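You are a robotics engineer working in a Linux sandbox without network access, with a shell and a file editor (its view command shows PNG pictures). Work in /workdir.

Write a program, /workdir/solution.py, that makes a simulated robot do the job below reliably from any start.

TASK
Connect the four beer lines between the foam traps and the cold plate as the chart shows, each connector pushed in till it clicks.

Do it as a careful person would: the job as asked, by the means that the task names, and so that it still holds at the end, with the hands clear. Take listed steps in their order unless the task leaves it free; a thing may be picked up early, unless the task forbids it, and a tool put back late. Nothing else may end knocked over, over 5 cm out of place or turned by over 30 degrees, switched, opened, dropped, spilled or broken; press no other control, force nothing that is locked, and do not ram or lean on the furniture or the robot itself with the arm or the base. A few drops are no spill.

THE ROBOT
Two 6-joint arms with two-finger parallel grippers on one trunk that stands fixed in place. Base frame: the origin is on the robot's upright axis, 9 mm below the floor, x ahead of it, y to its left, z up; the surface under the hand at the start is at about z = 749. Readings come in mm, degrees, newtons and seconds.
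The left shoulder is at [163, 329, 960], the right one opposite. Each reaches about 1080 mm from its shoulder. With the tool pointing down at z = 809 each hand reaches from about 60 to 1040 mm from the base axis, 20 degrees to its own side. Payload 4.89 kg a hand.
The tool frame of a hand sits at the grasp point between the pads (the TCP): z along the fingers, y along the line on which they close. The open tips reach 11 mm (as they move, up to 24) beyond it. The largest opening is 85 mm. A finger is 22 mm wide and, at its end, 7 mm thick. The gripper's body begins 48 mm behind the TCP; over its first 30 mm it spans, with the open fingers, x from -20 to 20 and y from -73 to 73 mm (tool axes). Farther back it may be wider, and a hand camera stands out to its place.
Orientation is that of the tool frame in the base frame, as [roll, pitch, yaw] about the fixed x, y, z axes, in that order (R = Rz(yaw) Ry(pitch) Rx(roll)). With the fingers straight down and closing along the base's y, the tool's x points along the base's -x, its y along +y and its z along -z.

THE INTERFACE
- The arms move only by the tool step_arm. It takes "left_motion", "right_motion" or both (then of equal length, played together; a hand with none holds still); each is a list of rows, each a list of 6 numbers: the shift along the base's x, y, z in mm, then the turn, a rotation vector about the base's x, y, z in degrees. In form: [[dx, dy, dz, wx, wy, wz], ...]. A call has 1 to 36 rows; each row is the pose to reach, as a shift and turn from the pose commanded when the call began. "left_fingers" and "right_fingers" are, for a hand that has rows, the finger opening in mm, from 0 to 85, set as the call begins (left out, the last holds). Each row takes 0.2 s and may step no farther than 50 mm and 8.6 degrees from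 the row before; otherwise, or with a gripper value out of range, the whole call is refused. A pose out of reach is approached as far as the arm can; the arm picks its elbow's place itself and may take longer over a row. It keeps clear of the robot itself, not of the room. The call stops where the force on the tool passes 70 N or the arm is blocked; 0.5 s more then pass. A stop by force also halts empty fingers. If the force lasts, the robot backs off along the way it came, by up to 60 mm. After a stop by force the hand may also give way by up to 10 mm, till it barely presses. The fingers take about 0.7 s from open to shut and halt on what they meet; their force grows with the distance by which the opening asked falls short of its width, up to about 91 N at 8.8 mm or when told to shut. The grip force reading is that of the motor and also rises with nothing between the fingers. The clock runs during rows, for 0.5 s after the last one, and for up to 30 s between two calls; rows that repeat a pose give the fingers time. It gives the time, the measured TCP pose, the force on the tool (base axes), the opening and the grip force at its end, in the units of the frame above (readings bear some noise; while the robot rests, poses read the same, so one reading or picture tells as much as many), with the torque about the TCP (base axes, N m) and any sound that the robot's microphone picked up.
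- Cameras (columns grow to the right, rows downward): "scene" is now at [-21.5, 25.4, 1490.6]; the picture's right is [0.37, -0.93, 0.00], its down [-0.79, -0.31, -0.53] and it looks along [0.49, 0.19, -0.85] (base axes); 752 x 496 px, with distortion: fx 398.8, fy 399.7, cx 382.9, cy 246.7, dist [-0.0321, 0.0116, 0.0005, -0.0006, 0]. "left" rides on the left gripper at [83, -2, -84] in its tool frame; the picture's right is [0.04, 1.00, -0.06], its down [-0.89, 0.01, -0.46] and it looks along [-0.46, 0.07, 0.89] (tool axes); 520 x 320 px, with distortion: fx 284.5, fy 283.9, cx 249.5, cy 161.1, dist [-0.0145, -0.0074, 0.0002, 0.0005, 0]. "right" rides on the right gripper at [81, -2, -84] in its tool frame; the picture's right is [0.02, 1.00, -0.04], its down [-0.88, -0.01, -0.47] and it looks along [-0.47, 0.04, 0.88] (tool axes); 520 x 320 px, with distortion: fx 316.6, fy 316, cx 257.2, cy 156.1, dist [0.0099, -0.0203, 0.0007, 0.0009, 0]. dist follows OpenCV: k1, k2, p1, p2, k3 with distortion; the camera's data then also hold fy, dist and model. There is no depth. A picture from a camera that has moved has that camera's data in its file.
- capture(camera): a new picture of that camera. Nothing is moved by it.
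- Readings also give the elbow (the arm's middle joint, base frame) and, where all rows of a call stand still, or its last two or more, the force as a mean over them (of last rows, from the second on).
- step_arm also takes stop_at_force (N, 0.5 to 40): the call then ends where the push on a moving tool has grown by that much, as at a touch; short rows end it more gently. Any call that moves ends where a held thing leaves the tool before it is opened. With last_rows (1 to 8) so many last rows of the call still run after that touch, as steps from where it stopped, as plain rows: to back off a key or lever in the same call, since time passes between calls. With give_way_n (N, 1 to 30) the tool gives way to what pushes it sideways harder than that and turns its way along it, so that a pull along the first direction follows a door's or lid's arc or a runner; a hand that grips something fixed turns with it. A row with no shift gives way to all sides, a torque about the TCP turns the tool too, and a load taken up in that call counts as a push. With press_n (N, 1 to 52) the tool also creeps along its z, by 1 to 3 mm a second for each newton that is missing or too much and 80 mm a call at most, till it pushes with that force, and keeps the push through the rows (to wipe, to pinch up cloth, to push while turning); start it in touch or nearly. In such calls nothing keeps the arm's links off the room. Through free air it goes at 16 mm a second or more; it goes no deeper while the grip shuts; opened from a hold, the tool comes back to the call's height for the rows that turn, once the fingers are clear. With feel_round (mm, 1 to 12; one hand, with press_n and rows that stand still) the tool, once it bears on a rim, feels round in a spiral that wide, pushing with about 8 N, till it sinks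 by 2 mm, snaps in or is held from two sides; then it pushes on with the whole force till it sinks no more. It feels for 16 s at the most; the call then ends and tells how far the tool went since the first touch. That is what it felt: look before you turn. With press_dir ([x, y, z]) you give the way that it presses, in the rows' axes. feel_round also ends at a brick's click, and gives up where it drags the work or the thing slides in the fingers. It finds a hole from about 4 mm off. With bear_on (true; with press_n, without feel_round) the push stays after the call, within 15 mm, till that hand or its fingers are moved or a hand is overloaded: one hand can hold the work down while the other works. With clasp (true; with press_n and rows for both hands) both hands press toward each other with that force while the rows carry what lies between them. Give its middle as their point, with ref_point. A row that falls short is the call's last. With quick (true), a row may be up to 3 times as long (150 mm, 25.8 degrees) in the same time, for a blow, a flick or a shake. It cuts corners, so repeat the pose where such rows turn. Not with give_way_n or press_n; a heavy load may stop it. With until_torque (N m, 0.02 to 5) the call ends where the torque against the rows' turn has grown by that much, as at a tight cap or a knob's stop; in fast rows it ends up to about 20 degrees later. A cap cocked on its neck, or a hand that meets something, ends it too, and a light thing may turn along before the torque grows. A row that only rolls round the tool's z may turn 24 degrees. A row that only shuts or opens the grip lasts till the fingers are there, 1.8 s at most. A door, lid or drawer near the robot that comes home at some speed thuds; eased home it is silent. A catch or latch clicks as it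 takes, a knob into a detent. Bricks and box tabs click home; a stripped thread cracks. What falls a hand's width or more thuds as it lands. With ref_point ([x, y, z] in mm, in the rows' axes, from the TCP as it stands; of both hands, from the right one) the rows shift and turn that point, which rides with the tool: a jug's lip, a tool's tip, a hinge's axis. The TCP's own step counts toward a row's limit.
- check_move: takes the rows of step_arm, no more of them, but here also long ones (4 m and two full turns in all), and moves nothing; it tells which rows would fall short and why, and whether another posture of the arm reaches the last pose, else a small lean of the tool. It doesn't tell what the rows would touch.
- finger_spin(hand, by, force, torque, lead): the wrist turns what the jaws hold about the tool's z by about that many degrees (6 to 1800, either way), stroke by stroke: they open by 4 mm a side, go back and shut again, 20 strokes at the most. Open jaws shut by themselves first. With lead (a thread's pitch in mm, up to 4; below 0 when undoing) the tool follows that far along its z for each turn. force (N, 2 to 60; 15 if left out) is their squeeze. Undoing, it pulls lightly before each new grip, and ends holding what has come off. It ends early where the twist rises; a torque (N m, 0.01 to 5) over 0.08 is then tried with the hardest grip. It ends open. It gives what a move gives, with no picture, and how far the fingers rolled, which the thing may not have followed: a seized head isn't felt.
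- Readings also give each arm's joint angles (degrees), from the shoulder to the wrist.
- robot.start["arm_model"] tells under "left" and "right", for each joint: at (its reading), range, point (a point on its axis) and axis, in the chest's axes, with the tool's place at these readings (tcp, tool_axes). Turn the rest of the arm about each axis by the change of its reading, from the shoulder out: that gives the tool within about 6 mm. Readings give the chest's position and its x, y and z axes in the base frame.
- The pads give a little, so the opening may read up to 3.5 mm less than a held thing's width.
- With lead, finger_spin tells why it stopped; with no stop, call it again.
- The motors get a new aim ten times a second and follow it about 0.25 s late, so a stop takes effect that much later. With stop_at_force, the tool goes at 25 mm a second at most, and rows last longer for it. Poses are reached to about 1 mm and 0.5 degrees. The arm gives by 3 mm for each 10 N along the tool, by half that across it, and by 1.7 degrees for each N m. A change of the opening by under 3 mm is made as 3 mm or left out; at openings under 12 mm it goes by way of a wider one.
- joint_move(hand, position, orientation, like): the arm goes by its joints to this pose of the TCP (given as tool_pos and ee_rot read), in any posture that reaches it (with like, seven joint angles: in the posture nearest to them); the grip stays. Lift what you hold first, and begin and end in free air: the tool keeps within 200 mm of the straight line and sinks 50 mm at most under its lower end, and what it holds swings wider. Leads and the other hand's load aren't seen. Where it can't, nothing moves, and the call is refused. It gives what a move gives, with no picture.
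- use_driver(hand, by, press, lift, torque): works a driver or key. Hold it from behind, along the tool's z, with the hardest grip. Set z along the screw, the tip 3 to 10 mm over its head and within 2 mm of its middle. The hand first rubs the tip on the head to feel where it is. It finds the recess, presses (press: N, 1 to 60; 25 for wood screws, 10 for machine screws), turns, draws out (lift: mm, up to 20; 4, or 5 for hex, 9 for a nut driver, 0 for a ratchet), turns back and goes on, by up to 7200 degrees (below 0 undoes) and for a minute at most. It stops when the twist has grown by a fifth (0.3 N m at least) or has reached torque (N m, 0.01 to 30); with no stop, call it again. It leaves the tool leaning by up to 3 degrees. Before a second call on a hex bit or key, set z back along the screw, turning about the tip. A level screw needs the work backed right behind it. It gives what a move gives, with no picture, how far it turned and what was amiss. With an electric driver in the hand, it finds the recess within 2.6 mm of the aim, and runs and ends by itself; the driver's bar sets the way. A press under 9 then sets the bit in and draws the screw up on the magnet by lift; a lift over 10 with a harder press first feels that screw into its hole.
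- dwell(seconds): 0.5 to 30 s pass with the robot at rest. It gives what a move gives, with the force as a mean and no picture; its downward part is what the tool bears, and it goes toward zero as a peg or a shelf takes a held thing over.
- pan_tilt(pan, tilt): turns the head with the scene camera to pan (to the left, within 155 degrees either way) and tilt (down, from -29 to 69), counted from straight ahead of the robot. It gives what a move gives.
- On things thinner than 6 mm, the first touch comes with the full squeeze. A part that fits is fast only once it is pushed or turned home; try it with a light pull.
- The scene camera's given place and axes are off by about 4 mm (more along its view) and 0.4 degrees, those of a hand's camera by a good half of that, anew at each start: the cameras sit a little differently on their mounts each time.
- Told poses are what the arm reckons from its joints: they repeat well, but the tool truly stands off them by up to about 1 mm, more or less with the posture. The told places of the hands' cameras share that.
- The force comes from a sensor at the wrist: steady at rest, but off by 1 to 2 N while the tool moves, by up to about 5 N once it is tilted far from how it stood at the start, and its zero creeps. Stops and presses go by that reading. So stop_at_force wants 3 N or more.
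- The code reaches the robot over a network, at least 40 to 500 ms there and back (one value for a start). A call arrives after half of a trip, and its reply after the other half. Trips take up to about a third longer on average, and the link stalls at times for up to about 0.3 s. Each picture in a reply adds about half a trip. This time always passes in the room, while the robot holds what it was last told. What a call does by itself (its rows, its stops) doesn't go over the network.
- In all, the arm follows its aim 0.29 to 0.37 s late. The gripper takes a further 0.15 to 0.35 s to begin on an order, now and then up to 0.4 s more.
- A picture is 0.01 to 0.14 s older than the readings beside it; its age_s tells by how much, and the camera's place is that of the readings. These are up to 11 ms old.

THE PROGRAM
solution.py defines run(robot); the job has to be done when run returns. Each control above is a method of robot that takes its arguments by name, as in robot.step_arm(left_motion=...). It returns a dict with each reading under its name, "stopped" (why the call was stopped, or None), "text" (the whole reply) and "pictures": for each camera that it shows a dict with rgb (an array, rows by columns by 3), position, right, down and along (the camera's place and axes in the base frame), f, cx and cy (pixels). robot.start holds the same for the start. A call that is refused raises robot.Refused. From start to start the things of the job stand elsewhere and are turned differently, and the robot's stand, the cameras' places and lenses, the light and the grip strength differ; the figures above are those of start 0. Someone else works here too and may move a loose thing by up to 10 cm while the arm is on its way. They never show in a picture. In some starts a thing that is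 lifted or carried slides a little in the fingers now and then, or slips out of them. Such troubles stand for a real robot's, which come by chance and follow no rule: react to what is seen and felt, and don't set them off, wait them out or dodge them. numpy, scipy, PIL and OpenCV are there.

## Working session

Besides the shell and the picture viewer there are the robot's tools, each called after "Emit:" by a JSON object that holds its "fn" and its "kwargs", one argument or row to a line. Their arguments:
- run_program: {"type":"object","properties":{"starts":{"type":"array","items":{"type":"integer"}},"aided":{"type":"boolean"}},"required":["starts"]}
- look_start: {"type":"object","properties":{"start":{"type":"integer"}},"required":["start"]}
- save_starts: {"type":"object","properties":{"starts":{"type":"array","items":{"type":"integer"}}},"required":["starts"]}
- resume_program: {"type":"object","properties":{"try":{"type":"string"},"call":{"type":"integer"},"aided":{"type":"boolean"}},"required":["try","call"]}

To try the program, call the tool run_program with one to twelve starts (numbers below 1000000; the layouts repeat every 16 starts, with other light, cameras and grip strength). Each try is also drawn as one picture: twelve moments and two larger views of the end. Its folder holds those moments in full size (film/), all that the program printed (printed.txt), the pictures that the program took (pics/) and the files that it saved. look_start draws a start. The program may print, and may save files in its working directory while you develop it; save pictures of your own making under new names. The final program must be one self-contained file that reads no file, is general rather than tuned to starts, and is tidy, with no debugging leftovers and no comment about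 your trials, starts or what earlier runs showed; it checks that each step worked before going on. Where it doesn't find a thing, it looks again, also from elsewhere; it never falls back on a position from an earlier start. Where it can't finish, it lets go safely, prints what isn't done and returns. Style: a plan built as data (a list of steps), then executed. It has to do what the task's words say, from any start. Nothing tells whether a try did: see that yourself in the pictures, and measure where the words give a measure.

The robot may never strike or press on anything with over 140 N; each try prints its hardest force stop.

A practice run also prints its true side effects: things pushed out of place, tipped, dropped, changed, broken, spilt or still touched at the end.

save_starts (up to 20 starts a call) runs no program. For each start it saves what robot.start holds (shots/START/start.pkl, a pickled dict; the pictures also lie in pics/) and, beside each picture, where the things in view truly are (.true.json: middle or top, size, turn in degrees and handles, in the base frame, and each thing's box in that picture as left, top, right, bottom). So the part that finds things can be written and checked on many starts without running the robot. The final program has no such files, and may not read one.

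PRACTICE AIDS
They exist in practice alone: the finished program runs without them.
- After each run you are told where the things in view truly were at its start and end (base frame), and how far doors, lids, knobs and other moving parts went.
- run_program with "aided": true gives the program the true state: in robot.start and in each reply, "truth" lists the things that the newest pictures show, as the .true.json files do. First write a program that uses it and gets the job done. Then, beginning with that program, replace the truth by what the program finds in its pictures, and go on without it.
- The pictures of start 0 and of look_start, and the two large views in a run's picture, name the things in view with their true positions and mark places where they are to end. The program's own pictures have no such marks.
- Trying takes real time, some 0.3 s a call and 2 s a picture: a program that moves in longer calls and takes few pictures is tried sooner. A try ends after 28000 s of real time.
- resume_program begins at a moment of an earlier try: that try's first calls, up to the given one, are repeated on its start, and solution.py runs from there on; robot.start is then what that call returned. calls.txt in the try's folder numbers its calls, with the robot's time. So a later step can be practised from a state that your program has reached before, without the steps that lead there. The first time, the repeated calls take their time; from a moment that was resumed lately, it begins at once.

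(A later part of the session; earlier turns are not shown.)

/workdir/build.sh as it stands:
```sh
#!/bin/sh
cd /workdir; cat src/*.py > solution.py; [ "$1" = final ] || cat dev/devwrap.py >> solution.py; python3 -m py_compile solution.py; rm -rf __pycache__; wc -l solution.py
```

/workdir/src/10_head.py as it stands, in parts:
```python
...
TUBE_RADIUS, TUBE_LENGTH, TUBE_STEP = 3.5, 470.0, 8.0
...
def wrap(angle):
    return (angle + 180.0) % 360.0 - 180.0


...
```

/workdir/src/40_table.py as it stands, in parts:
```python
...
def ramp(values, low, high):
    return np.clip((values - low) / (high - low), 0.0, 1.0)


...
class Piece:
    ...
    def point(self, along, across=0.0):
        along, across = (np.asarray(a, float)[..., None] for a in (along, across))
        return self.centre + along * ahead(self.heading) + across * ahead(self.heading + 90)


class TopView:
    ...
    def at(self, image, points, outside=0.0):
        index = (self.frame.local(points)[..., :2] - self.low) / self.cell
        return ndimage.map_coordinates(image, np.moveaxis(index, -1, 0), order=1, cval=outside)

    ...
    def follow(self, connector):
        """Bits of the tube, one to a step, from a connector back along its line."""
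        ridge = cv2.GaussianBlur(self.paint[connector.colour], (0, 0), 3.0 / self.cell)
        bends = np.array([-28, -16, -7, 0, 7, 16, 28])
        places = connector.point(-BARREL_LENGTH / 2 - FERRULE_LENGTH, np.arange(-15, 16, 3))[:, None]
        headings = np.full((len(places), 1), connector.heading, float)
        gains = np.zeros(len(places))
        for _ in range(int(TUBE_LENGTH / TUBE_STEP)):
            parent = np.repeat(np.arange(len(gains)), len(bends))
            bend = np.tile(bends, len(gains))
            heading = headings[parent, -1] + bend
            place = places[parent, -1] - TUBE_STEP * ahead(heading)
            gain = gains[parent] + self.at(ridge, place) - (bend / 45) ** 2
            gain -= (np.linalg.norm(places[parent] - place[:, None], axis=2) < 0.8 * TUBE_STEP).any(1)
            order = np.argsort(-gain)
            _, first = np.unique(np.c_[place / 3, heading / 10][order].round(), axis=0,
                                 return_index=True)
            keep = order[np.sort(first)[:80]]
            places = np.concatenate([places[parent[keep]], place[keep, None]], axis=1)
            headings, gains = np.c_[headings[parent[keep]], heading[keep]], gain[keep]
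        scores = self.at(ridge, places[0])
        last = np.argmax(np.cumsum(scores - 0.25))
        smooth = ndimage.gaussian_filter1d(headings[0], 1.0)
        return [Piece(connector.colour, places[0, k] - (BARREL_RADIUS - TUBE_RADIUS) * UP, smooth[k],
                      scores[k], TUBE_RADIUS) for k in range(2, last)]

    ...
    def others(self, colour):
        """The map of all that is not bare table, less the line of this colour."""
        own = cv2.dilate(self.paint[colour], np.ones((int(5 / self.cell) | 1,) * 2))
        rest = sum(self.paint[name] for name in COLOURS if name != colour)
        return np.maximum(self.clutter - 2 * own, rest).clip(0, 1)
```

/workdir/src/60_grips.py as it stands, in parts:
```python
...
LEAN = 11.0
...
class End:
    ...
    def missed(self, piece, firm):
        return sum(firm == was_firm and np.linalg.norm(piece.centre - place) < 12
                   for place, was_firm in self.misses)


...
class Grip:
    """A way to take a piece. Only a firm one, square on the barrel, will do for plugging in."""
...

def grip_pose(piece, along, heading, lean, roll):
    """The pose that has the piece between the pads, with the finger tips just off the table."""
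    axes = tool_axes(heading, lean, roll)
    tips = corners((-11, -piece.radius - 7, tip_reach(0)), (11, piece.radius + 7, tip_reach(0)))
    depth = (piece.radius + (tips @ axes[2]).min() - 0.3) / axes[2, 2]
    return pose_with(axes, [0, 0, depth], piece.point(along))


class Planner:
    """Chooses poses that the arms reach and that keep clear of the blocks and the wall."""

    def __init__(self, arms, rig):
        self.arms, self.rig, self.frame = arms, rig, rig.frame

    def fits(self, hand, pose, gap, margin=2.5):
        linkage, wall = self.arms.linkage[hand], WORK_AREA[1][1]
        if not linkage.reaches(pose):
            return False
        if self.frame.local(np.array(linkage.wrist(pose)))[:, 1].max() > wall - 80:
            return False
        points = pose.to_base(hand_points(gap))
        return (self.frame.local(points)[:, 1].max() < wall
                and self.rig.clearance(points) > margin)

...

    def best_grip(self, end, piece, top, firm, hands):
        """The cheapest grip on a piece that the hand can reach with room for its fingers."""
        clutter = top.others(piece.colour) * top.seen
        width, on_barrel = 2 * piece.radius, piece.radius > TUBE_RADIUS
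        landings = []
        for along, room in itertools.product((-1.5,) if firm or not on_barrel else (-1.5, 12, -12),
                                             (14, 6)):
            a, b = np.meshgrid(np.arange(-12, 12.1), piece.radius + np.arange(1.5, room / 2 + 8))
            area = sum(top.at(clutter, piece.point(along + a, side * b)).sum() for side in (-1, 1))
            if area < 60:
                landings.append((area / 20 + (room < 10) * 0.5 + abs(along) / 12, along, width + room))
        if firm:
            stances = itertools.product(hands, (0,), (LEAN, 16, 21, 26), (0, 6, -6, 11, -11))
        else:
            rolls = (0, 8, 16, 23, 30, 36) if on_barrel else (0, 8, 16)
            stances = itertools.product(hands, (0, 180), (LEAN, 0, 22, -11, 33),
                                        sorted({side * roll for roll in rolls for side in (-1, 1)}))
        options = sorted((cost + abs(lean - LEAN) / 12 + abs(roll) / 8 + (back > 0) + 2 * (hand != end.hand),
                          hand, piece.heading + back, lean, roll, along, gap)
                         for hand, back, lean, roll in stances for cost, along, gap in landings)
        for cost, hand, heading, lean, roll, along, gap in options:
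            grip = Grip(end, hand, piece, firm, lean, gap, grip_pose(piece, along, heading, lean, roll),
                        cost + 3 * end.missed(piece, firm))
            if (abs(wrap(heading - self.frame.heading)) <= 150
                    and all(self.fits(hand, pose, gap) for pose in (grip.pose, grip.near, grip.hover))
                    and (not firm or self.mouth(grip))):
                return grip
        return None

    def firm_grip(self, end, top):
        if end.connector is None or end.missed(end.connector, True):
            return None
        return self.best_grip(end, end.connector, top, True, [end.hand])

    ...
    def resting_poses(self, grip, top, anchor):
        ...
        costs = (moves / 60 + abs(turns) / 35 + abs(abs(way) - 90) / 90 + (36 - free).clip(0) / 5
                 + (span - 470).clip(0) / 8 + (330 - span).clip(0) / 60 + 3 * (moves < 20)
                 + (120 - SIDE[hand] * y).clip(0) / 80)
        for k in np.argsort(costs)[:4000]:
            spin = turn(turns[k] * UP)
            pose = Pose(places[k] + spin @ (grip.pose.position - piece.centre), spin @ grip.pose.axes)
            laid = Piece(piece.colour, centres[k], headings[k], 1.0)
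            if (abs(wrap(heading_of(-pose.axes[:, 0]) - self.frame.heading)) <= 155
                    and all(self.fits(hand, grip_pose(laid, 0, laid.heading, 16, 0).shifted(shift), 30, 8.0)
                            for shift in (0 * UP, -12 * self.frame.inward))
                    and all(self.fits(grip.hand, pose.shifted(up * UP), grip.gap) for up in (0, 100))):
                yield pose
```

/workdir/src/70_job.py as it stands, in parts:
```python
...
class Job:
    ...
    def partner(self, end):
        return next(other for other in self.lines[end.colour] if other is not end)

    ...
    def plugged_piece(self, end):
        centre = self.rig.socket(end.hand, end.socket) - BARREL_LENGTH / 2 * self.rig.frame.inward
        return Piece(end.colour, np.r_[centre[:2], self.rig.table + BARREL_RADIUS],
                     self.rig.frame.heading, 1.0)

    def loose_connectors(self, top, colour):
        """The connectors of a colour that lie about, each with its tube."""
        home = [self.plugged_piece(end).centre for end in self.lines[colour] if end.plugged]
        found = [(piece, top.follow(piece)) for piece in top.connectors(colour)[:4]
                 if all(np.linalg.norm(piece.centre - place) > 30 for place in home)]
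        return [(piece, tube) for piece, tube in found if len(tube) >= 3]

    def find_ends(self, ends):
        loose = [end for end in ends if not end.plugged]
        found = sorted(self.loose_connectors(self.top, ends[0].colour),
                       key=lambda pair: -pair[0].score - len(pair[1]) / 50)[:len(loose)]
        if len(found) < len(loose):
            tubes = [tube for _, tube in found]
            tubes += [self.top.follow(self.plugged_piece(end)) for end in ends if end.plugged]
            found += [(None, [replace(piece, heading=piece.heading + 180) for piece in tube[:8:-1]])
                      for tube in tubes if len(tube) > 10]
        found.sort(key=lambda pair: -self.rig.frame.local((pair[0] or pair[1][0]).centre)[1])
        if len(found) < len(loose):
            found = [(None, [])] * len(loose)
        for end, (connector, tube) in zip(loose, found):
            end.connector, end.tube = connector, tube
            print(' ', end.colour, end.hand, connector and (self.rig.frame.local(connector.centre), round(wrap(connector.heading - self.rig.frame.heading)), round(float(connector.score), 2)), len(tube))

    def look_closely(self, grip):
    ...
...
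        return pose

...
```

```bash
        short = arms.pose(hand).position[2] - grip.pose.position[2]
        if short < (2.5 if grip.firm else 10):
            arms.go(hand, grip.pose if short < 2.5 else arms.aim[hand],
                    fingers=0 if piece.radius > TUBE_RADIUS else 3.5)
            arms.go(hand, arms.aim[hand])
        gap, pose = arms.gap(hand), arms.pose(hand)
        print('  took', round(short, 1), gap, arms.force(hand), np.array(grip.pose.row_to(pose)))
        least, most = (13.5, 17.5) if grip.firm else (4.6, 2 * piece.radius + 3)
        if not least < gap < most:
            grip.end.misses.append((piece.centre, grip.firm))
            self.rise(hand, grip.gap)
            raise Trouble(f"the fingers stand {gap:.0f} mm apart, {short:.0f} mm above their place")
        across = unit(pose.axes[:, 1] * [1, 1, 0])
        centre = piece.centre - across * pose.to_tool(piece.centre)[1] / (across @ pose.axes[:, 1])
        if grip.firm:
            centre[2] = self.rig.table + gap / 2
            DEV['ctx'] = (grip.end.colour, grip.lean, pose.to_tool(centre)); arms.look(hand)
        self.held[hand] = replace(grip, pose=pose, piece=replace(piece, centre=centre))

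    def check_grips(self):
        for hand, grip in list(self.held.items()):
            if self.arms.gap(hand) < (13 if grip.firm else 4.4):
                raise Trouble(f"{grip.end} has slipped; the fingers are {self.arms.gap(hand):.0f} mm apart")

    def haul(self, paths):
        """Move hands that hold a line, and stop if it pulls."""
        stopped = self.arms.move(paths, step=25, stop_at_force=16)
        self.check_grips()
        if stopped:
            raise Trouble(f"the line does not come along ({stopped})")

    def lift(self, hands, height):
        paths = {}
        for hand in hands:
            grip, pose = self.held[hand], self.arms.aim[hand]
            up = max(grip.pose.position[2] + height - pose.position[2], 0.0)
            paths[hand] = [pose.shifted(up * (UP - 0.15 * ahead(grip.piece.heading)))]
        self.haul(paths)

    def lay_down(self, hand):
        """Lay the held end on a free part of the table and let go."""
        grip, other = self.held[hand], self.partner(self.held[hand].end)
        anchor = self.plugged_piece(other) if other.plugged else other.connector or other.tube[0]
        anchor = self.arms.aim[OTHER[hand]].position if OTHER[hand] in self.held else anchor.centre
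        self.lift([hand], 30)
        for pose in itertools.islice(self.planner.resting_poses(grip, self.top, anchor), 12):
            path = self.route(hand, pose.shifted(30 * UP), 16)
            if path:
                print('  lay', self.rig.frame.local(pose.position), np.array(grip.pose.row_to(pose)))
                self.make_room(hand, path)
                self.haul({hand: path})
                self.arms.go(hand, pose.shifted(0.7 * UP), step=4, stop_at_force=8)
                self.rise(hand, grip.gap)
                return
        raise Trouble("there is no free place for it")

    def carry(self):
        """Lift the held ends and turn them toward their sockets."""
        self.lift(list(self.held), CARRY_HEIGHT)
        goals = {hand: self.planner.standby(self.mouth(hand)) for hand in self.held}
        if len(goals) == 2:
            while not self.planner.hands_apart({**goals, "right": goals["right"].shifted(40 * self.rig.frame.left)}):
                goals["right"] = goals["right"].shifted(-15 * self.rig.frame.left)
        paths = {hand: self.route(hand, goal, 16) for hand, goal in goals.items()}
        if not all(paths.values()):
            raise Trouble("there is no free way to the sockets")
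        if len(paths) == 1:
            self.make_room(*next(iter(paths.items())))
        self.haul(paths)

    def mouth(self, hand):
        pose = self.planner.mouth(self.held[hand])
        if pose is None:
            raise Trouble("the socket is out of reach with this grip")
        return pose

    def push(self, hand, mouth):
        """Push the pin at the socket. Gives whether it clicked, and how far it went in."""
        arms, inward = self.arms, self.rig.frame.inward

        def depth():
            return (arms.pose(hand).position - mouth.position) @ inward

        arms.sounds.clear()
        beyond = mouth.shifted((PIN_LENGTH + 24) * inward)
        arms.go(hand, beyond, step=1.7, stop_at_force=5)
        touch = depth()
        arms.go(hand, beyond, step=1.7, stop_at_force=22)
        print('  push', round(touch, 1), round(depth(), 1), arms.force(hand), arms.sounds, self.rig.frame.local(arms.pose(hand).position) - self.rig.frame.local(mouth.position))
        entered = depth() - touch > 1.8 or depth() > 6
        for force in (30, 40, 48, 55, 55):
            if arms.heard("snap") or not entered:
                break
            missing = force + arms.force(hand) @ inward
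            arms.go(hand, arms.aim[hand].shifted(missing / STIFFNESS * inward), step=2.5)
            print('  push+', round(depth(), 1), arms.force(hand), arms.sounds)
        return arms.heard("snap"), entered

    def plug(self, hand):
        arms, inward, end = self.arms, self.rig.frame.inward, self.held[hand].end
        mouth = self.mouth(hand)
        self.haul({hand: [self.planner.standby(mouth), mouth.shifted(-9 * inward)]})
        g = self.held[hand]; DEV['ctx'] = (end.colour, g.lean, g.pose.to_tool(g.piece.centre)); arms.look(hand)
        print('  held', arms.pose(hand).to_base(DEV['ctx'][2]), TRUTH(end.colour), arms.force(hand))
        across = mouth.axes[:, 1]
        for up, left in SEARCH:
            aimed = mouth.shifted(up * np.cross(inward, across) + left * across)
            arms.go(hand, aimed.shifted(-6 * inward))
            arms.settle(hand, aimed.shifted(-6 * inward), 0.4)
            self.check_grips()
            clicked, entered = self.push(hand, aimed)
            if clicked and self.holds_fast(hand):
                self.rise(hand, 28)
                end.plugged = True
                self.rig.add_plug(hand, end.socket)
                self.travel(hand, self.planner.overview(hand), 85, alone=True)
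                return
            arms.go(hand, aimed.shifted(-6 * inward), step=6)
        raise Trouble("it does not click")

    def holds_fast(self, hand):
        """Try the connector with a light pull, and leave the hand at rest on it."""
        arms, inward = self.arms, self.rig.frame.inward
        home = arms.pose(hand).position
        rest = arms.aim[hand].shifted((home - arms.aim[hand].position) @ inward * inward)
        arms.go(hand, rest.shifted(-3 * inward), step=4)
        gave = (home - arms.pose(hand).position) @ inward
        print('  pull', round(gave, 1), arms.force(hand), arms.sounds)
        arms.go(hand, rest.shifted(inward))
        return gave < 1.6 and not arms.heard("pop")

    def free_hands(self):
        """Lay down whatever is held, or failing that lower it where it is, and let go."""
        for hand in list(self.held):
            if self.arms.gap(hand) < 4.4:
                self.rise(hand, 20)
            else:
                self.held[hand].firm = False
        for hand in list(self.held):
            try:
                self.lay_down(hand)
            except Trouble:
                if hand in self.held and self.arms.gap(hand) > 4.4:
                    drop = self.arms.aim[hand].position[2] - self.held[hand].pose.position[2] - 2
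                    self.arms.go(hand, self.arms.aim[hand].shifted(-drop * UP), step=4, stop_at_force=6)
                self.rise(hand, 28)

    # deciding

    def line_cost(self, ends):
        """Lines by the faces go first, as do those on top and those whose loop covers no connector."""
        frame, loose = self.rig.frame, [end for end in ends if not end.plugged]
        tube = np.array([piece.centre for end in loose for piece in end.tube])
        nearest = max(frame.local((end.connector or end.tube[0]).centre)[0] for end in loose)
        covered = self.top.at(self.top.others(ends[0].colour) * self.top.seen, tube).sum() / len(loose)
        first, second = (frame.local(self.rig.socket(end.hand, end.socket))[1] for end in ends)
        arc = ahead(np.arange(0, 181, 5))
        loop = frame.point(-40 - 145 * arc[:, 1], (first + second + (first - second) * arc[:, 0]) / 2, 8)
        buried = sum(np.linalg.norm(loop - end.connector.centre, axis=1).min() < 35
                     for others in self.lines.values() if others is not ends
                     for end in others if end.connector and not end.plugged)
        return (-frame.local(tube)[:, 0].mean() / 30 - 8 * (nearest > -60) + min(covered, 4) + 3 * buried
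                + 2 * sum(len(end.misses) for end in ends) - 10 * (len(loose) == 1))

    def line_plan(self, ends):
        """The cost and the steps of the next thing to do for a line, or None if there is none."""
        loose = [end for end in ends if not end.plugged]
        if not loose or not all(end.tube for end in loose):
            return None
        grips = [self.planner.firm_grip(end, self.top) for end in loose]
        shifts = [self.planner.any_grip(end, self.top) for end, grip in zip(loose, grips) if not grip]
        cost = self.line_cost(ends) + sum(grip.cost / 2 for grip in grips + shifts if grip)
        cost += sum(3 if grip else 12 for grip in shifts)
        print('  plan', ends[0].colour, round(cost, 1), [g and (g.lean, round(g.cost, 1)) for g in grips], [g and (g.hand, g.piece.radius, g.lean, round(g.cost, 1)) for g in shifts])
        if any(shifts):
            grip = min(filter(None, shifts), key=lambda grip: grip.cost)
            return cost, [Step(f"take {grip.end}", self.take, (grip,)),
                          Step(f"lay {grip.end} in the clear", self.lay_down, (grip.hand,))]
        grips = [grip for grip in grips if grip]
        if len(grips) == 2 and not self.planner.hands_apart({grip.hand: grip.pose for grip in grips}):
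            grips = grips[:1]
        steps = [Step(f"take {grip.end}", self.take, (grip,)) for grip in grips]
        steps += [Step(f"carry the {ends[0].colour} line to its sockets", self.carry)]
        steps += [Step(f"push home {grip.end}", self.plug, (grip.hand,)) for grip in grips]
        return (cost, steps) if grips else None

    def loose_ends(self):
        return [end for ends in self.lines.values() for end in ends if not end.plugged]

    def connect_lines(self):
        shifts = itertools.cycle([(-30, -40), (40, -20), (0, -70), (0, 0)])
        shift = (0, 0)
        for _ in range(ROUNDS):
            try:
                self.survey(shift)
                if not self.loose_ends():
                    return
                plans = list(filter(None, map(self.line_plan, self.lines.values())))
                if plans:
                    execute(min(plans, key=lambda plan: plan[0])[1])
                else:
                    shift = next(shifts)
            except Trouble as trouble:
                print(f"Trying again: {trouble}")
                self.free_hands()
        raise Trouble("there were too many tries")


def run(robot):
    job = Job(robot)
    plan = [Step("find the foam traps and the cold plate", job.find_rig),
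            Step("measure the foam traps' sockets", job.measure_row, ("left",)),
            Step("measure the cold plate's sockets", job.measure_row, ("right",)),
            Step("read the chart", job.learn_chart),
            Step("connect the lines", job.connect_lines)]
    try:
        execute(plan)
        print("All four lines are connected as the chart shows.")
    except (Trouble, robot.Refused) as trouble:
        job.free_hands()
        left_over = ", ".join(map(str, job.loose_ends())) if job.lines else "all four lines"
        print(f"Stopped: {trouble}. Not connected: {left_over}.")
E
python3 - <<'E'
s=open('src/70_job.py').read()
s=s.replace("(-70, 520, 0), None, ","(-70, 520, 0), ").replace("ROUNDS = 26","ROUNDS = 12")
open('src/70_job.py','w').write(s)
s=open('src/10_head.py').read()
s=s.replace('COLOURS = (','''OTHER = {"left": "right", "right": "left"}
SIDE = {"left": 1, "right": -1}
SOCKET_NAMES = {"left": ("ALE", "PALE", "PORTER", "CIDER"),
                "right": ("socket 1", "socket 2", "socket 3", "socket 4")}
COLOURS = (''').replace('import itertools\n','import functools\nimport itertools\n')
open('src/10_head.py','w').write(s)
s=open('src/30_shapes.py').read()
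s=s.replace('def hand_points','@functools.lru_cache(maxsize=None)\ndef hand_points')
open('src/30_shapes.py','w').write(s)
s=open('src/50_arms.py').read()
s=s.replace('class Linkage','STIFFNESS = 3.0\n\n\nclass Linkage',1)
s=s.replace('def settle(self, hand, goal):','def settle(self, hand, goal, within):').replace('np.linalg.norm(error[:3]) < 0.4 and np.linalg.norm(error[3:]) < 0.6','np.linalg.norm(error[:3]) < within and np.linalg.norm(error[3:]) < 1.5 * within')
s=s.replace('''    def look(self''','''    def heard(self, sound):
        return any(sound in noise for noise in self.sounds)

    def look(self''')
open('src/50_arms.py','w').write(s)
s=open('src/40_table.py').read()
s=s.replace('''    def others(self''','''    def tube_near(self, piece):
        """The bit of tube that lies about where this one was seen, or None."""
        along, across = np.meshgrid(np.arange(-12, 12.1, 2), np.arange(-4, 4.1))
        weights, best = np.exp(-(across / 3) ** 2), None
        for shift, swing in itertools.product(np.arange(-10, 10.1, 0.5), range(-24, 25, 4)):
            moved = replace(piece, centre=piece.point(0, shift), heading=piece.heading + swing)
            paint = self.at(self.paint[piece.colour], moved.point(along, across))
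            moved.score = np.average(paint, weights=weights)
            if moved.score > (best.score if best else 0.5):
                best = moved
        return best

    def others(self''')
open('src/40_table.py','w').write(s)
s=open('dev/devwrap.py').read()
s=s.replace("class _Proxy:","""def TRUTH(c):
    return [(t['centre'], t.get('tilt')) for t in (DEV.get('truth') or []) if t['name'] == c + ' connector']
np.set_printoptions(legacy='1.25')
class _Proxy:""").replace("job.rows.items()","job.rig.rows.items()")
open('dev/devwrap.py','w').write(s)
E
./build.sh
cat > dev/fake.py <<'E'
# offline planning on the first survey of a run
from lib import *
import time
DEV={}
class R:
    class Refused(Exception): pass
for d in sys.argv[1:]:
    d,_,k=d.partition(':'); k=int(k or 0)
    L,I,rig=load_run(d); n=int(d.split('start')[1])%16; R.start=shot(n if n!=10 else 26); job=Job(R); job.use_rig(*rig.rows.values())
    chart={'red':[0,1],'yellow':[1,0],'blue':[2,3],'white':[3,2]}
    job.lines={c:[End(c,h,s) for h,s in zip(HANDS,v)] for c,v in chart.items()}
    job.top=top=TopView(rig.frame,*WORK_AREA,2.0); t=time.time()
    for e in [e for e in L if e['kind']=='over' or 'survey' in e['stack']][2*k:2*k+2]: top.add(View(e['pic'],e['corr']),hiding(e['read'],rig))
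    print(d)
    for ends in job.lines.values(): job.find_ends(ends)
    for ends in job.lines.values():
        p=job.line_plan(ends)
        if p and len(p[1])==2:
            g=p[1][0].arguments[0]; o=job.partner(g.end); q=next(job.planner.resting_poses(g,top,(o.connector or o.tube[0]).centre),None); print('     lay',q and (rig.frame.local(q.position),np.array(g.pose.row_to(q))))
    print(time.time()-t,[rig.frame.local(f(h).position) for h in HANDS for f in (job.planner.overview,job.planner.aside)])
E
sed -i "s/^np.set_printoptions(precision=2,suppress=True,linewidth=170)/np.set_printoptions(precision=1,suppress=True,linewidth=170,legacy='1.25')/" dev/lib.py; python3 dev/fake.py runs/009*
```

```text
1468 solution.py
runs/009_start13
  red left (array([-157.1,  305.7,    7.8]), 94, 1.46) 56
  red right (array([ -76.8, -173.5,    7.8]), -82, 1.56) 56
  yellow left (array([-248.5,  226.5,    7.8]), 99, 1.47) 56
  yellow right (array([-183.9, -253.4,    7.8]), -89, 1.56) 56
  blue left (array([-59.1, 243.9,   7.8]), 99, 1.4) 56
  blue right (array([ -93.3, -234. ,    7.8]), -94, 1.49) 56
  white left (array([-115.8,  204.9,    7.8]), 83, 1.14) 56
  white right (array([-107.2, -284.5,    7.8]), -86, 1.3) 56
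  plan red 17.7 [(16, 0.5), None] [('right', 3.5, 11.0, 8.7)]
     lay (array([-155. ,  -10.1,   26.4]), array([-18. ,  45.7,   0. ,   0. ,  -0. ,  -4.5]))
  plan yellow 8.6 [(11.0, 1.6), (11.0, 0.1)] []
  plan blue 6.6 [(11.0, 0.9), None] [('right', 3.5, 11.0, 7.9)]
     lay (array([-119.8,  -26.7,   26.4]), array([-23.4,  40.6,   0. ,   0. ,  -0. ,   9.8]))
  plan white 15.1 [None, (11.0, 0.1)] [('left', 7.8, 11.0, 3.0)]
     lay (array([-167. ,  174.4,   26.4]), array([-64.7,  -6.5,   0. ,   0. ,   0. ,   6.8]))
2.154648542404175 [array([-133.2,  168.4,  309.8]), array([-293.2,  168.4,  489.8]), array([ -93.5, -164.4,  305. ]), array([ -93.5, -394.4,  305. ])]
runs/009_start8
  red left (array([-28.3, 226.8,   7.8]), 90, 1.27) 54
  red right (array([-206.6, -379.2,    7.8]), -89, 1.07) 23
  yellow left (array([-129.9,  317.5,    7.8]), 80, 1.57) 56
  yellow right (array([ -54.2, -153. ,    7.8]), -73, 1.46) 56
  blue left (array([-96. , 229.1,   7.8]), 107, 1.39) 56
  blue right (array([-143.5, -235.1,    7.8]), -120, 1.52) 56
  white left (array([-186. ,  234.5,    7.8]), 90, 1.33) 56
  white right (array([-215.6, -250.1,    7.8]), -94, 1.19) 56
  plan red 4.9 [None, None] [('right', 7.8, 11.0, 5.0), ('right', 3.5, 11.0, 3.2)]
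     lay (array([ -71.6, -187.5,   26.4]), array([129.2, 150.8,   0. ,  -0. ,  -0. ,   8.7]))
  plan yellow 1.6 [None, (11.0, 0.6)] [('right', 7.8, 11.0, 2.1)]
     lay (array([-129.7,  173.1,   26.4]), array([   3.6, -139.3,    0. ,   -0. ,    0. ,   25.1]))
  plan blue 3.8 [(11.0, 0.1), (11.0, 0.1)] []
  plan white 13.7 [None, (11.0, 0.1)] [('right', 7.8, 11.0, 2.1)]
     lay (array([-179. ,   88.9,   26.4]), array([   9.5, -140.4,    0. ,    0. ,   -0. ,    0. ]))
1.4982128143310547 [array([-98.3, 174.2, 307.9]), array([-98.3, 174.2, 487.9]), array([ -99.1, -170.3,  306.7]), array([ -99.1, -400.3,  306.7])]
runs/009_start9
  red left (array([-121.9,  214.2,    7.8]), 91, 1.52) 56
  red right (array([-111.2, -266.9,    7.8]), -82, 1.51) 56
  yellow left (array([-195.8,  238.2,    7.8]), 102, 1.54) 56
  yellow right (array([-207.2, -236.4,    7.8]), -108, 1.55) 56
  blue left None 45
  blue right (array([ -55.2, -272.2,    7.8]), -84, 1.43) 54
  white left (array([-56.2, 248.3,   7.8]), 84, 1.44) 56
  white right (array([-168.3, -221.2,    7.8]), -109, 1.42) 56
  plan red 5.1 [(11.0, 0.1), (11.0, 0.1)] []
  plan yellow 6.5 [(16, 0.5), (11.0, 0.1)] []
  plan blue 1.0 [None, (11.0, 0.1)] [('left', 3.5, 11.0, 8.5)]
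     lay (array([-167.8,  -13.3,   26.4]), array([-123. ,  -10.1,    0. ,    0. ,    0. ,   25. ]))
  plan white -2.9 [(16, 0.5), (11.0, 0.1)] []
1.4472827911376953 [array([-132.8,  167.2,  310.2]), array([-212.8,  167.2,  490.2]), array([ -99.1, -164.6,  304.1]), array([ -99.1, -394.6,  304.1])]
```

```bash
cd /workdir && python3 - <<'E'
s=open('src/40_table.py').read()
s=s.replace('''        ridge = cv2.GaussianBlur(self.paint[connector.colour], (0, 0), 3.0 / self.cell)
''','''        fine, coarse = (cv2.GaussianBlur(self.paint[connector.colour], (0, 0), blur / self.cell)
                        for blur in (3.0, 12.0))
        ridge = fine * ramp(coarse, 0.55, 0.42)
''')
s=s.replace('''        return np.maximum(self.clutter - 2 * own, rest).clip(0, 1)
''','''        return np.maximum(self.clutter - 2 * own, rest).clip(0, 1)

    def bulky(self, clutter):
        """What is wider than a tube in a map of clutter."""
        disc = cv2.getStructuringElement(cv2.MORPH_ELLIPSE, (int(13 / self.cell) | 1,) * 2)
        return cv2.morphologyEx(clutter, cv2.MORPH_OPEN, disc)
''')
open('src/40_table.py','w').write(s)

s=open('src/60_grips.py').read()
a=s.index('    def best_grip'); b=s.index('    def firm_grip')
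s=s[:a]+'''    def best_grip(self, end, piece, top, firm, hands):
        """The cheapest grip on a piece that the hand can reach with room for its fingers."""
        if firm:
            stances = itertools.product(hands, (0,), (LEAN, 16, 21, 26), (0, 6, -6, 11, -11))
        else:
            rolls = (0, 8, 16, 23, 30, 36) if piece.radius > TUBE_RADIUS else (0, 8, 16)
            stances = itertools.product(hands, (0, 180), (LEAN, 0, 22, -11, 33),
                                        sorted({side * roll for roll in rolls for side in (-1, 1)}))
        options = sorted((cost + abs(lean - LEAN) / 12 + abs(roll) / 8 + back / 180 + 2 * (hand != end.hand),
                          hand, piece.heading + back, lean, roll, offset, gap)
                         for (hand, back, lean, roll), (cost, offset, gap, perched)
                         in itertools.product(stances, landings(piece, top, firm))
                         if not perched or (lean == 0 and abs(roll) < 10))
        for cost, hand, heading, lean, roll, offset, gap in options:
            grip = Grip(end, hand, piece, firm, lean, gap, grip_pose(piece, offset, heading, lean, roll),
                        cost + 3 * end.missed(piece, firm))
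            if (abs(wrap(heading - self.frame.heading)) <= 150
                    and all(self.fits(hand, pose, gap) for pose in (grip.pose, grip.near, grip.hover))
                    and (not firm or self.mouth(grip))):
                return grip
        return None

'''+s[b:]
s=s.replace('def grip_pose(piece, along,','def grip_pose(piece, offset,').replace('piece.point(along))','piece.point(*offset))').replace('grip_pose(laid, 0,','grip_pose(laid, (0, 0),').replace('wall - 80','wall - 76')
s=s.replace('''class Planner:''','''def landings(piece, top, firm):
    """Where the fingers can come down beside a piece: (cost, offset, opening, perched).

    Perched fingers stand on other tubes and reach only the upper half of a barrel.
    """
    clutter = top.others(piece.colour) * top.seen
    bulky, loosely = top.bulky(clutter), not firm and piece.radius > TUBE_RADIUS
    for along in (-1.5, 12, -12) if loosely else (-1.5,):
        for room, across, cost in ((14, 0, 0.0), (6, 0, 0.5), (7, 3, 1.2), (7, -3, 1.2)):
            a, b = np.meshgrid(np.arange(-12, 12.1), piece.radius + np.arange(1.5, room / 2 + 7.5))
            under = piece.point(along + np.r_[a, a], across + np.r_[b, -b])
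            area, cost = top.at(clutter, under).sum(), cost + abs(along) / 12
            if area < 60:
                yield cost + area / 20, (along, across), 2 * piece.radius + room, False
            elif loosely and top.at(bulky, under).sum() < 30:
                yield cost + 3.0, (along, across), 2 * piece.radius + room, True


class Planner:''')
open('src/60_grips.py','w').write(s)

s=open('src/70_job.py').read()
a=s.index('    def find_ends'); b=s.index("        found.sort(key=lambda pair: -self.rig")
s=s[:a]+'''    def find_ends(self, ends):
        """Start at a plugged end or the clearest connector; the other end lies where its tube leads."""
        loose = [end for end in ends if not end.plugged]
        seen = sorted(self.loose_connectors(self.top, ends[0].colour),
                      key=lambda pair: -pair[0].score - len(pair[1]) / 50)
        if len(loose) == 1:
            found, tube = [], self.top.follow(self.plugged_piece(self.partner(loose[0])))
        else:
            found, seen, tube = seen[:1], seen[1:], seen[0][1] if seen else []
        if tube:
            rest = TUBE_LENGTH - len(tube) * TUBE_STEP + 70
            seen = [pair for pair in seen if np.linalg.norm(pair[0].centre - tube[-1].centre) < rest]
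        if len(tube) > 10:
            seen.append((None, [replace(piece, heading=piece.heading + 180) for piece in tube[:8:-1]]))
        found += seen[:1]
'''+s[b:]
open('src/70_job.py','w').write(s)
E
./build.sh; python3 dev/fake.py runs/009* | grep -v "^  [a-z]* \(left\|right\) (arr"
```

```text
1492 solution.py
runs/009_start13
  plan red 15.4 [(16, 0.5), None] [('right', 7.8, 0, 4.0)]
     lay (array([-155. , -144.5,   24.7]), array([-52.8,  63.6,   0. ,   0. ,   0. ,  -8.3]))
  plan yellow 8.6 [(11.0, 1.6), (11.0, 0.1)] []
  plan blue 4.5 [(11.0, 0.9), None] [('right', 7.8, 11.0, 3.7)]
     lay (array([-152. , -142.4,   26.4]), array([-14.8,  97.7,   0. ,   0. ,  -0. ,   4.3]))
  plan white 14.9 [None, (11.0, 0.1)] [('left', 7.8, 11.0, 2.6)]
     lay (array([-167. ,  174.4,   26.4]), array([-64.7,  -6.5,   0. ,   0. ,   0. ,   6.8]))
1.443418264389038 [array([-133.2,  168.4,  309.8]), array([-293.2,  168.4,  489.8]), array([ -93.5, -164.4,  305. ]), array([ -93.5, -394.4,  305. ])]
runs/009_start8
  red right None 45
  plan red 4.9 [None, None] [('right', 7.8, 11.0, 5.0), ('right', 3.5, 33, 7.2)]
     lay (array([-104.4,   99.8,   30.1]), array([ -64.5, -122. ,    0. ,   -0. ,   -0. ,   -0.2]))
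  plan yellow 1.4 [None, (11.0, 0.6)] [('right', 7.8, 11.0, 2.1)]
     lay (array([-71. , 280.9,  26.4]), array([ 60.3, -30.5,   0. ,   0. ,   0. ,  10.1]))
  plan blue 3.8 [(11.0, 0.1), (11.0, 0.1)] []
  plan white 13.7 [None, (11.0, 0.1)] [('right', 7.8, 11.0, 2.1)]
     lay (array([-179. ,   88.9,   26.4]), array([   9.5, -140.4,    0. ,    0. ,   -0. ,    0. ]))
2.2832438945770264 [array([-98.3, 174.2, 307.9]), array([-98.3, 174.2, 487.9]), array([ -99.1, -170.3,  306.7]), array([ -99.1, -400.3,  306.7])]
runs/009_start9
  blue left None 45
  plan red 5.1 [(11.0, 0.1), (11.0, 0.1)] []
  plan yellow 6.5 [(16, 0.5), (11.0, 0.1)] []
  plan blue 1.0 [None, (11.0, 0.1)] [('left', 3.5, 11.0, 8.5)]
     lay (array([-167.8,  -13.3,   26.4]), array([-123. ,  -10.1,    0. ,    0. ,    0. ,   25. ]))
  plan white -2.9 [(16, 0.5), (11.0, 0.1)] []
1.6013233661651611 [array([-132.8,  167.2,  310.2]), array([-212.8,  167.2,  490.2]), array([ -99.1, -164.6,  304.1]), array([ -99.1, -394.6,  304.1])]
```

Emit:
{"fn": "run_program", "kwargs": {
  "starts": [3],
  "aided": true
}}

```text
start 3: the program ran to its end; ended at 631 s after 352 calls; force stops 0; side effects: none; picture: runs/011_start3/film.png
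truly, at the start (base frame, mm): red beer line middle [752.0, 121.0, 738.0]; red connector middle [833.0, 352.0, 742.0], turned 152.0 degrees; red connector middle [705.0, -114.0, 742.0], turned 158.0 degrees; yellow beer line middle [656.0, 70.0, 738.0]; yellow connector middle [690.0, 307.0, 742.0], turned -1.0 degrees; yellow connector middle [581.0, -162.0, 742.0], turned -32.0 degrees; blue beer line middle [823.0, 65.0, 738.0]; blue connector middle [854.0, 307.0, 742.0], turned 174.0 degrees; blue connector middle [764.0, -173.0, 742.0], turned 161.0 degrees; white beer line middle [686.0, 48.0, 738.0]; white connector middle [749.0, 282.0, 742.0], turned 162.0 degrees; white connector middle [649.0, -191.0, 742.0], turned 0.0 degrees; whisky box middle [639.0, -309.0, 752.0], turned -103.0 degrees; whisky box middle [561.0, -293.0, 752.0], turned -107.0 degrees; whisky box middle [707.0, -327.0, 752.0], turned -106.0 degrees; shortbread box middle [784.0, -348.0, 754.0], turned -103.0 degrees
truly, at the end (base frame, mm): red beer line middle [756.0, 97.0, 757.0]; red connector middle [899.0, 229.0, 773.0], turned -110.0 degrees; red connector middle [821.0, -68.0, 773.0], turned -108.0 degrees; yellow beer line middle [746.0, 98.0, 759.0]; yellow connector middle [887.0, 183.0, 773.0], turned -155.0 degrees; yellow connector middle [833.0, -22.0, 773.0], turned -90.0 degrees; blue beer line middle [734.0, 3.0, 752.0]; blue connector middle [875.0, 135.0, 773.0], turned 167.0 degrees; blue connector middle [796.0, -161.0, 773.0], turned -106.0 degrees; white beer line middle [724.0, 17.0, 755.0]; white connector middle [863.0, 89.0, 773.0], turned 77.0 degrees; white connector middle [809.0, -116.0, 773.0], turned 72.0 degrees; whisky box middle [639.0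, -309.0, 752.0], turned -103.0 degrees; whisky box middle [707.0, -327.0, 752.0], turned -106.0 degrees; whisky box middle [561.0, -293.0, 752.0], turned -107.0 degrees; shortbread box middle [784.0, -348.0, 754.0], turned -103.0 degrees
```

```bash
cd /workdir; cut -c1-220 runs/011_start3/out.txt | grep -v "   [a-z]* \(left\|right\) (arr"
```

```text
[0] STEP find the foam traps and the cold plate
[1] STEP measure the foam traps' sockets
[21] left 6 20 [891.5 157.  772.3] -14.4 48.4 0.11
[24] STEP measure the cold plate's sockets
[44] right 6 20 [825.8 -94.9 773. ] -14.8 48.6 0.1
[47] STEP read the chart
[54] {'red': [0, 1], 'yellow': [1, 0], 'blue': [2, 3], 'white': [3, 2]}
[54] STEP connect the lines
[60]   plan red 5.6 [(26, 1.4), (11.0, 0.1)] []
[60]   plan yellow 7.1 [(11.0, 0.2), (11.0, 0.1)] []
[60]   plan blue -1.0 [(16, 0.5), (11.0, 2.7)] []
[60]   plan white 8.9 [(11.0, 0.1), (11.0, 0.1)] []
[60] STEP take the blue line's connector for PORTER
[63]   close (array([853.3, 305.6, 741.6]), array([0.3, 0.4, 0. ]), 0, 1.51) (16, 29.6, 0.5) [([854.0, 307.0, 742.0], 90), ([764.0, -173.0, 742.0], 90)]
[67]   took 0.4 15.5 [-0.2 -0.7  0.9] [ 0.  -0.1  0.7 -0.3  0.  -0.2]
[68] STEP take the blue line's connector for socket 4
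[71]   close (array([ 763.9, -171.6,  741.6]), array([-0.3,  0.2,  0. ]), 0, 1.49) (11.0, 22.6, 3.4) [([854.0, 307.0, 742.0], 90), ([764.0, -173.0, 742.0], 90)]
[75]   took 0.4 15.1 [-0.1 -0.1  0.8] [0.9 0.6 0.5 0.  0.3 0.2]
[76] STEP carry the blue line to its sockets
[80] STEP push home the blue line's connector for PORTER
[82]   held [849.2 142.5 773.1] [([851.0, 142.0, 773.0], 91), ([761.0, -153.0, 818.0], 88)] [ 0.1 -0.3 -0.1]
[88]   push 7.6 15.4 [ 0.2 -0.3 -0.8] ['snap'] [15.4 -0.1  0. ]
[89]   pull 0.4 [ 6.2 -1.9 -2. ] ['snap']
[95] STEP push home the blue line's connector for socket 4
[97]   held [ 771.1 -155.8  773.4] [([875.0, 136.0, 773.0], 91), ([773.0, -156.0, 772.0], 88)] [ 0.  -0.4  0.5]
[103]   push 1.7 2.0 [-1.8  0.4  0.6] [] [ 2.   0.1 -0.1]
[109]   push 3.6 15.1 [-1.8  0.   2.8] ['snap'] [15.1  0.2  0.3]
[110]   pull 0.3 [ 5.2 -1.1  1.6] ['snap']
[118]   plan red 8.0 [(26, 1.4), (11.0, 3.3)] []
[118]   plan yellow 7.3 [(11.0, 0.3), (11.0, 0.1)] []
[118]   plan white 8.9 [(11.0, 0.1), (11.0, 0.1)] []
[118] STEP take the yellow line's connector for PALE
[121]   close (array([689.7, 305.7, 741.6]), array([0.2, 1.2, 0. ]), 0, 1.41) (11.0, 29.6, 0.1) [([690.0, 307.0, 742.0], 90), ([581.0, -162.0, 742.0], 90)]
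[125]   took 0.1 15.5 [-0.7 -1.2  0.7] [ 0.2  0.3  0.2  0.  -0.1  0.2]
[126] STEP take the yellow line's connector for socket 1
[129]   close (array([ 582.5, -161.4,  741.6]), array([ 1.7, -0.8,  0. ]), 2, 1.36) (11.0, 29.6, 0.1) [([690.0, 307.0, 742.0], 90), ([581.0, -162.0, 742.0], 90)]
[133]   took -0.3 15.5 [ 0.2 -0.2  0.7] [-0.3  0.3 -0.2  0.1 -0.2  0.1]
[134] STEP carry the yellow line to its sockets
[138] STEP push home the yellow line's connector for PALE
[140]   held [861.8 190.6 773.5] [([864.0, 190.0, 774.0], 90), ([797.0, -12.0, 819.0], 91)] [ 0.1 -0.7  0.4]
[146]   push 7.2 16.0 [-3.4 -0.1 -0.1] ['snap'] [16.  -0.3 -0.1]
[147]   pull 0.2 [ 6.2 -3.1 -0.9] ['snap']
[153] STEP push home the yellow line's connector for socket 1
[155]   held [808.4 -14.8 772.9] [([887.0, 183.0, 773.0], 90), ([810.0, -15.0, 774.0], 91)] [-0.3 -0.3  0.8]
[161]   push 5.5 15.6 [-1.  -0.2  0.3] ['snap'] [15.6 -0.3 -0.5]
[162]   pull 0.3 [ 5.2  0.6 -2.5] ['snap']
[170]   plan red 10.4 [(26, 1.4), (11.0, 3.4)] []
[170]   plan white 10.0 [(11.0, 0.1), (11.0, 0.1)] []
[170] STEP take the white line's connector for CIDER
[173]   close (array([748.1, 280.2, 741.6]), array([1.2, 1. , 0. ]), -1, 1.52) (11.0, 29.6, 0.2) [([749.0, 281.0, 742.0], 90), ([649.0, -191.0, 742.0], 90)]
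[177]   took -0.2 15.1 [-0.6 -1.1  0.9] [ 0.  -0.3  0.1  0.2  0.  -0.5]
[178] STEP take the white line's connector for socket 3
[181]   close (array([ 648.8, -189.8,  741.6]), array([1.4, 0.4, 0. ]), -1, 1.41) (11.0, 29.6, 1.7) [([749.0, 282.0, 742.0], 90), ([649.0, -191.0, 742.0], 90)]
[186]   took -0.2 15.1 [-0.1  0.4  0.4] [-0.1 -0.4 -0.1  0.   0.3 -0.1]
[187] STEP carry the white line to its sockets
[191] STEP push home the white line's connector for CIDER
[193]   held [837.7  95.9 772.1] [([840.0, 95.0, 773.0], 90), ([771.0, -106.0, 818.0], 90)] [ 0.2 -0.1 -0.1]
[197]   push 9.3 15.1 [-1.6  0.9 -0.8] ['snap'] [15.1  0.2 -0.4]
[198]   pull 0.0 [ 6.8 -2.9 -2.1] ['snap']
[204] STEP push home the white line's connector for socket 3
[206]   held [ 782.7 -108.9  772.2] [([862.0, 89.0, 773.0], 90), ([784.0, -110.0, 774.0], 91)] [-0.4  0.5  0.7]
[212]   push 3.5 16.2 [-2.1  0.4  0. ] ['snap'] [16.2  0.2 -1.2]
[213]   pull 0.3 [ 6.5  1.6 -3. ] ['snap']
[221]   plan red 13.5 [(26, 1.4), None] [('right', 3.5, 11.0, 3.1)]
[221] STEP take the red line's connector for socket 2
[224]   close (array([723.2, -71.9, 737.3]), array([ 1. , -0.3,  0. ]), 0, 0.89) (11.0, 21.0, 1.2) [([833.0, 352.0, 742.0], 90), ([705.0, -114.0, 742.0], 90)]
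[229]   took -0.1 5.8 [-0.8  0.5  0.9] [ 0.3  0.1 -0.   0.   0.1 -0.3]
[229] STEP lay the red line's connector for socket 2 in the clear
[231]   lay [-226.6 -114.4   26.4] [-114.8   43.6    0.    -0.    -0.    17.7]
[232] Trying again: could not lay the red line's connector for socket 2 in the clear: the line does not come along (stopped in row 4 (right hand): the force on the tool changed by as much as was asked; the commanded pose
[234]   lay [-226.6 -114.4   26.4] [-114.8   43.6    0.    -0.    -0.    17.7]
[243]   plan red 9.7 [(26, 1.4), (11.0, 0.1)] []
[243] STEP take the red line's connector for ALE
[246]   close (array([832.3, 356. , 741.6]), array([ 0.8, -0.2,  0. ]), 0, 1.47) None [([834.0, 357.0, 742.0], 90), ([643.0, -90.0, 742.0], 90)]
[246] Trying again: could not take the red line's connector for ALE: there is no room for the fingers
[251]   plan red 15.0 [None, (11.0, 0.1)] [('left', 7.8, 33, 2.0)]
[251] STEP take the red line's connector for ALE
[254]   close (array([831.5, 354.6, 741.6]), array([ 0.4, -1.7,  0. ]), -1, 1.39) None [([834.0, 357.0, 742.0], 90), ([643.0, -90.0, 742.0], 90)]
[254] Trying again: could not take the red line's connector for ALE: there is no room for the fingers
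[259]   plan red 18.1 [None, (11.0, 0.1)] [('left', 3.5, 22, 4.0)]
[259] STEP take the red line's connector for ALE
[262]   close (array([811.5, 323.2, 737.3]), array([ 0.9, -0.5,  0. ]), -4, 0.88) (22, 13.0, 2.1) [([834.0, 357.0, 742.0], 90), ([643.0, -90.0, 742.0], 90)]
[267]   took -0.2 5.8 [-0.4 -1.1  0.2] [ 0.2 -0.2 -0.3 -0.  -0.   0.2]
[267] STEP lay the red line's connector for ALE in the clear
[269]   lay [-119.8  213.9   26.8] [ -9.3 -45.3   0.    0.    0.    1.5]
[278]   plan red 13.5 [(16, 0.5), (11.0, 0.1)] []
[278] STEP take the red line's connector for ALE
[281]   close (array([823.9, 309.1, 741.6]), array([ 1. , -0.9,  0. ]), 1, 1.39) None [([825.0, 311.0, 742.0], 90), ([630.0, -131.0, 742.0], 90)]
[281] Trying again: could not take the red line's connector for ALE: there is no room for the fingers
[286]   plan red 18.8 [None, (11.0, 0.1)] [('left', 7.8, 22, 1.0)]
[286] STEP take the red line's connector for ALE
[289]   close (array([823.8, 309.8, 741.6]), array([ 0.6, -0.1,  0. ]), 0, 1.43) (22, 22.6, 2.9) [([825.0, 311.0, 742.0], 90), ([630.0, -131.0, 742.0], 90)]
[293]   took -0.7 15.5 [ 0.3 -1.   0.7] [-0.3 -0.  -0.5 -0.1  0.3 -0.3]
[293] STEP lay the red line's connector for ALE in the clear
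[295]   lay [-73.4 228.9  26.6] [ 24.3 -29.3   0.    0.    0.    3. ]
[304]   plan red 14.9 [(11.0, 0.1), (11.0, 0.1)] []
[304] STEP take the red line's connector for ALE
[307]   close (array([851.3, 280.4, 741.6]), array([ 0.9, -0.1,  0. ]), -2, 1.49) (11.0, 29.6, 1.0) [([853.0, 282.0, 742.0], 90), ([624.0, -139.0, 742.0], 90)]
[311]   took 0.4 15.5 [ 0.5 -0.8  0.8] [-0.7  0.1  0.6 -0.1 -0.3  0.1]
[312] STEP take the red line's connector for socket 2
[315]   close (array([ 624.7, -137.5,  741.6]), array([ 0.8, -0.5,  0. ]), 0, 1.53) (11.0, 22.6, 1.6) [([852.0, 282.0, 742.0], 90), ([624.0, -139.0, 742.0], 90)]
[320]   took -0.5 15.1 [-1.3  0.6  1.3] [ 0.6  0.2 -0.2 -0.4 -0.   0.2]
[321] STEP carry the red line to its sockets
[325] STEP push home the red line's connector for ALE
[327]   held [873.4 236.7 772.8] [([875.0, 236.0, 773.0], 90), ([785.0, -59.0, 818.0], 90)] [-0.6 -1.1  0. ]
[331]   push 3.1 16.2 [-1.5 -0.1 -0.7] ['snap'] [16.2 -0.1 -0.8]
[332]   pull 0.3 [ 7.3 -3.3 -5.8] ['snap']
[338] STEP push home the red line's connector for socket 2
[340]   held [796.  -61.5 772.6] [([899.0, 229.0, 773.0], 91), ([798.0, -62.0, 773.0], 90)] [-1.4  0.8  0.5]
[343]   push 6.5 15.1 [-2.3  0.6 -0.3] ['snap'] [15.1  0.2 -0.3]
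[344]   pull 0.2 [ 5.3  2.1 -0.8] ['snap']
[352] All four lines are connected as the chart shows.
```

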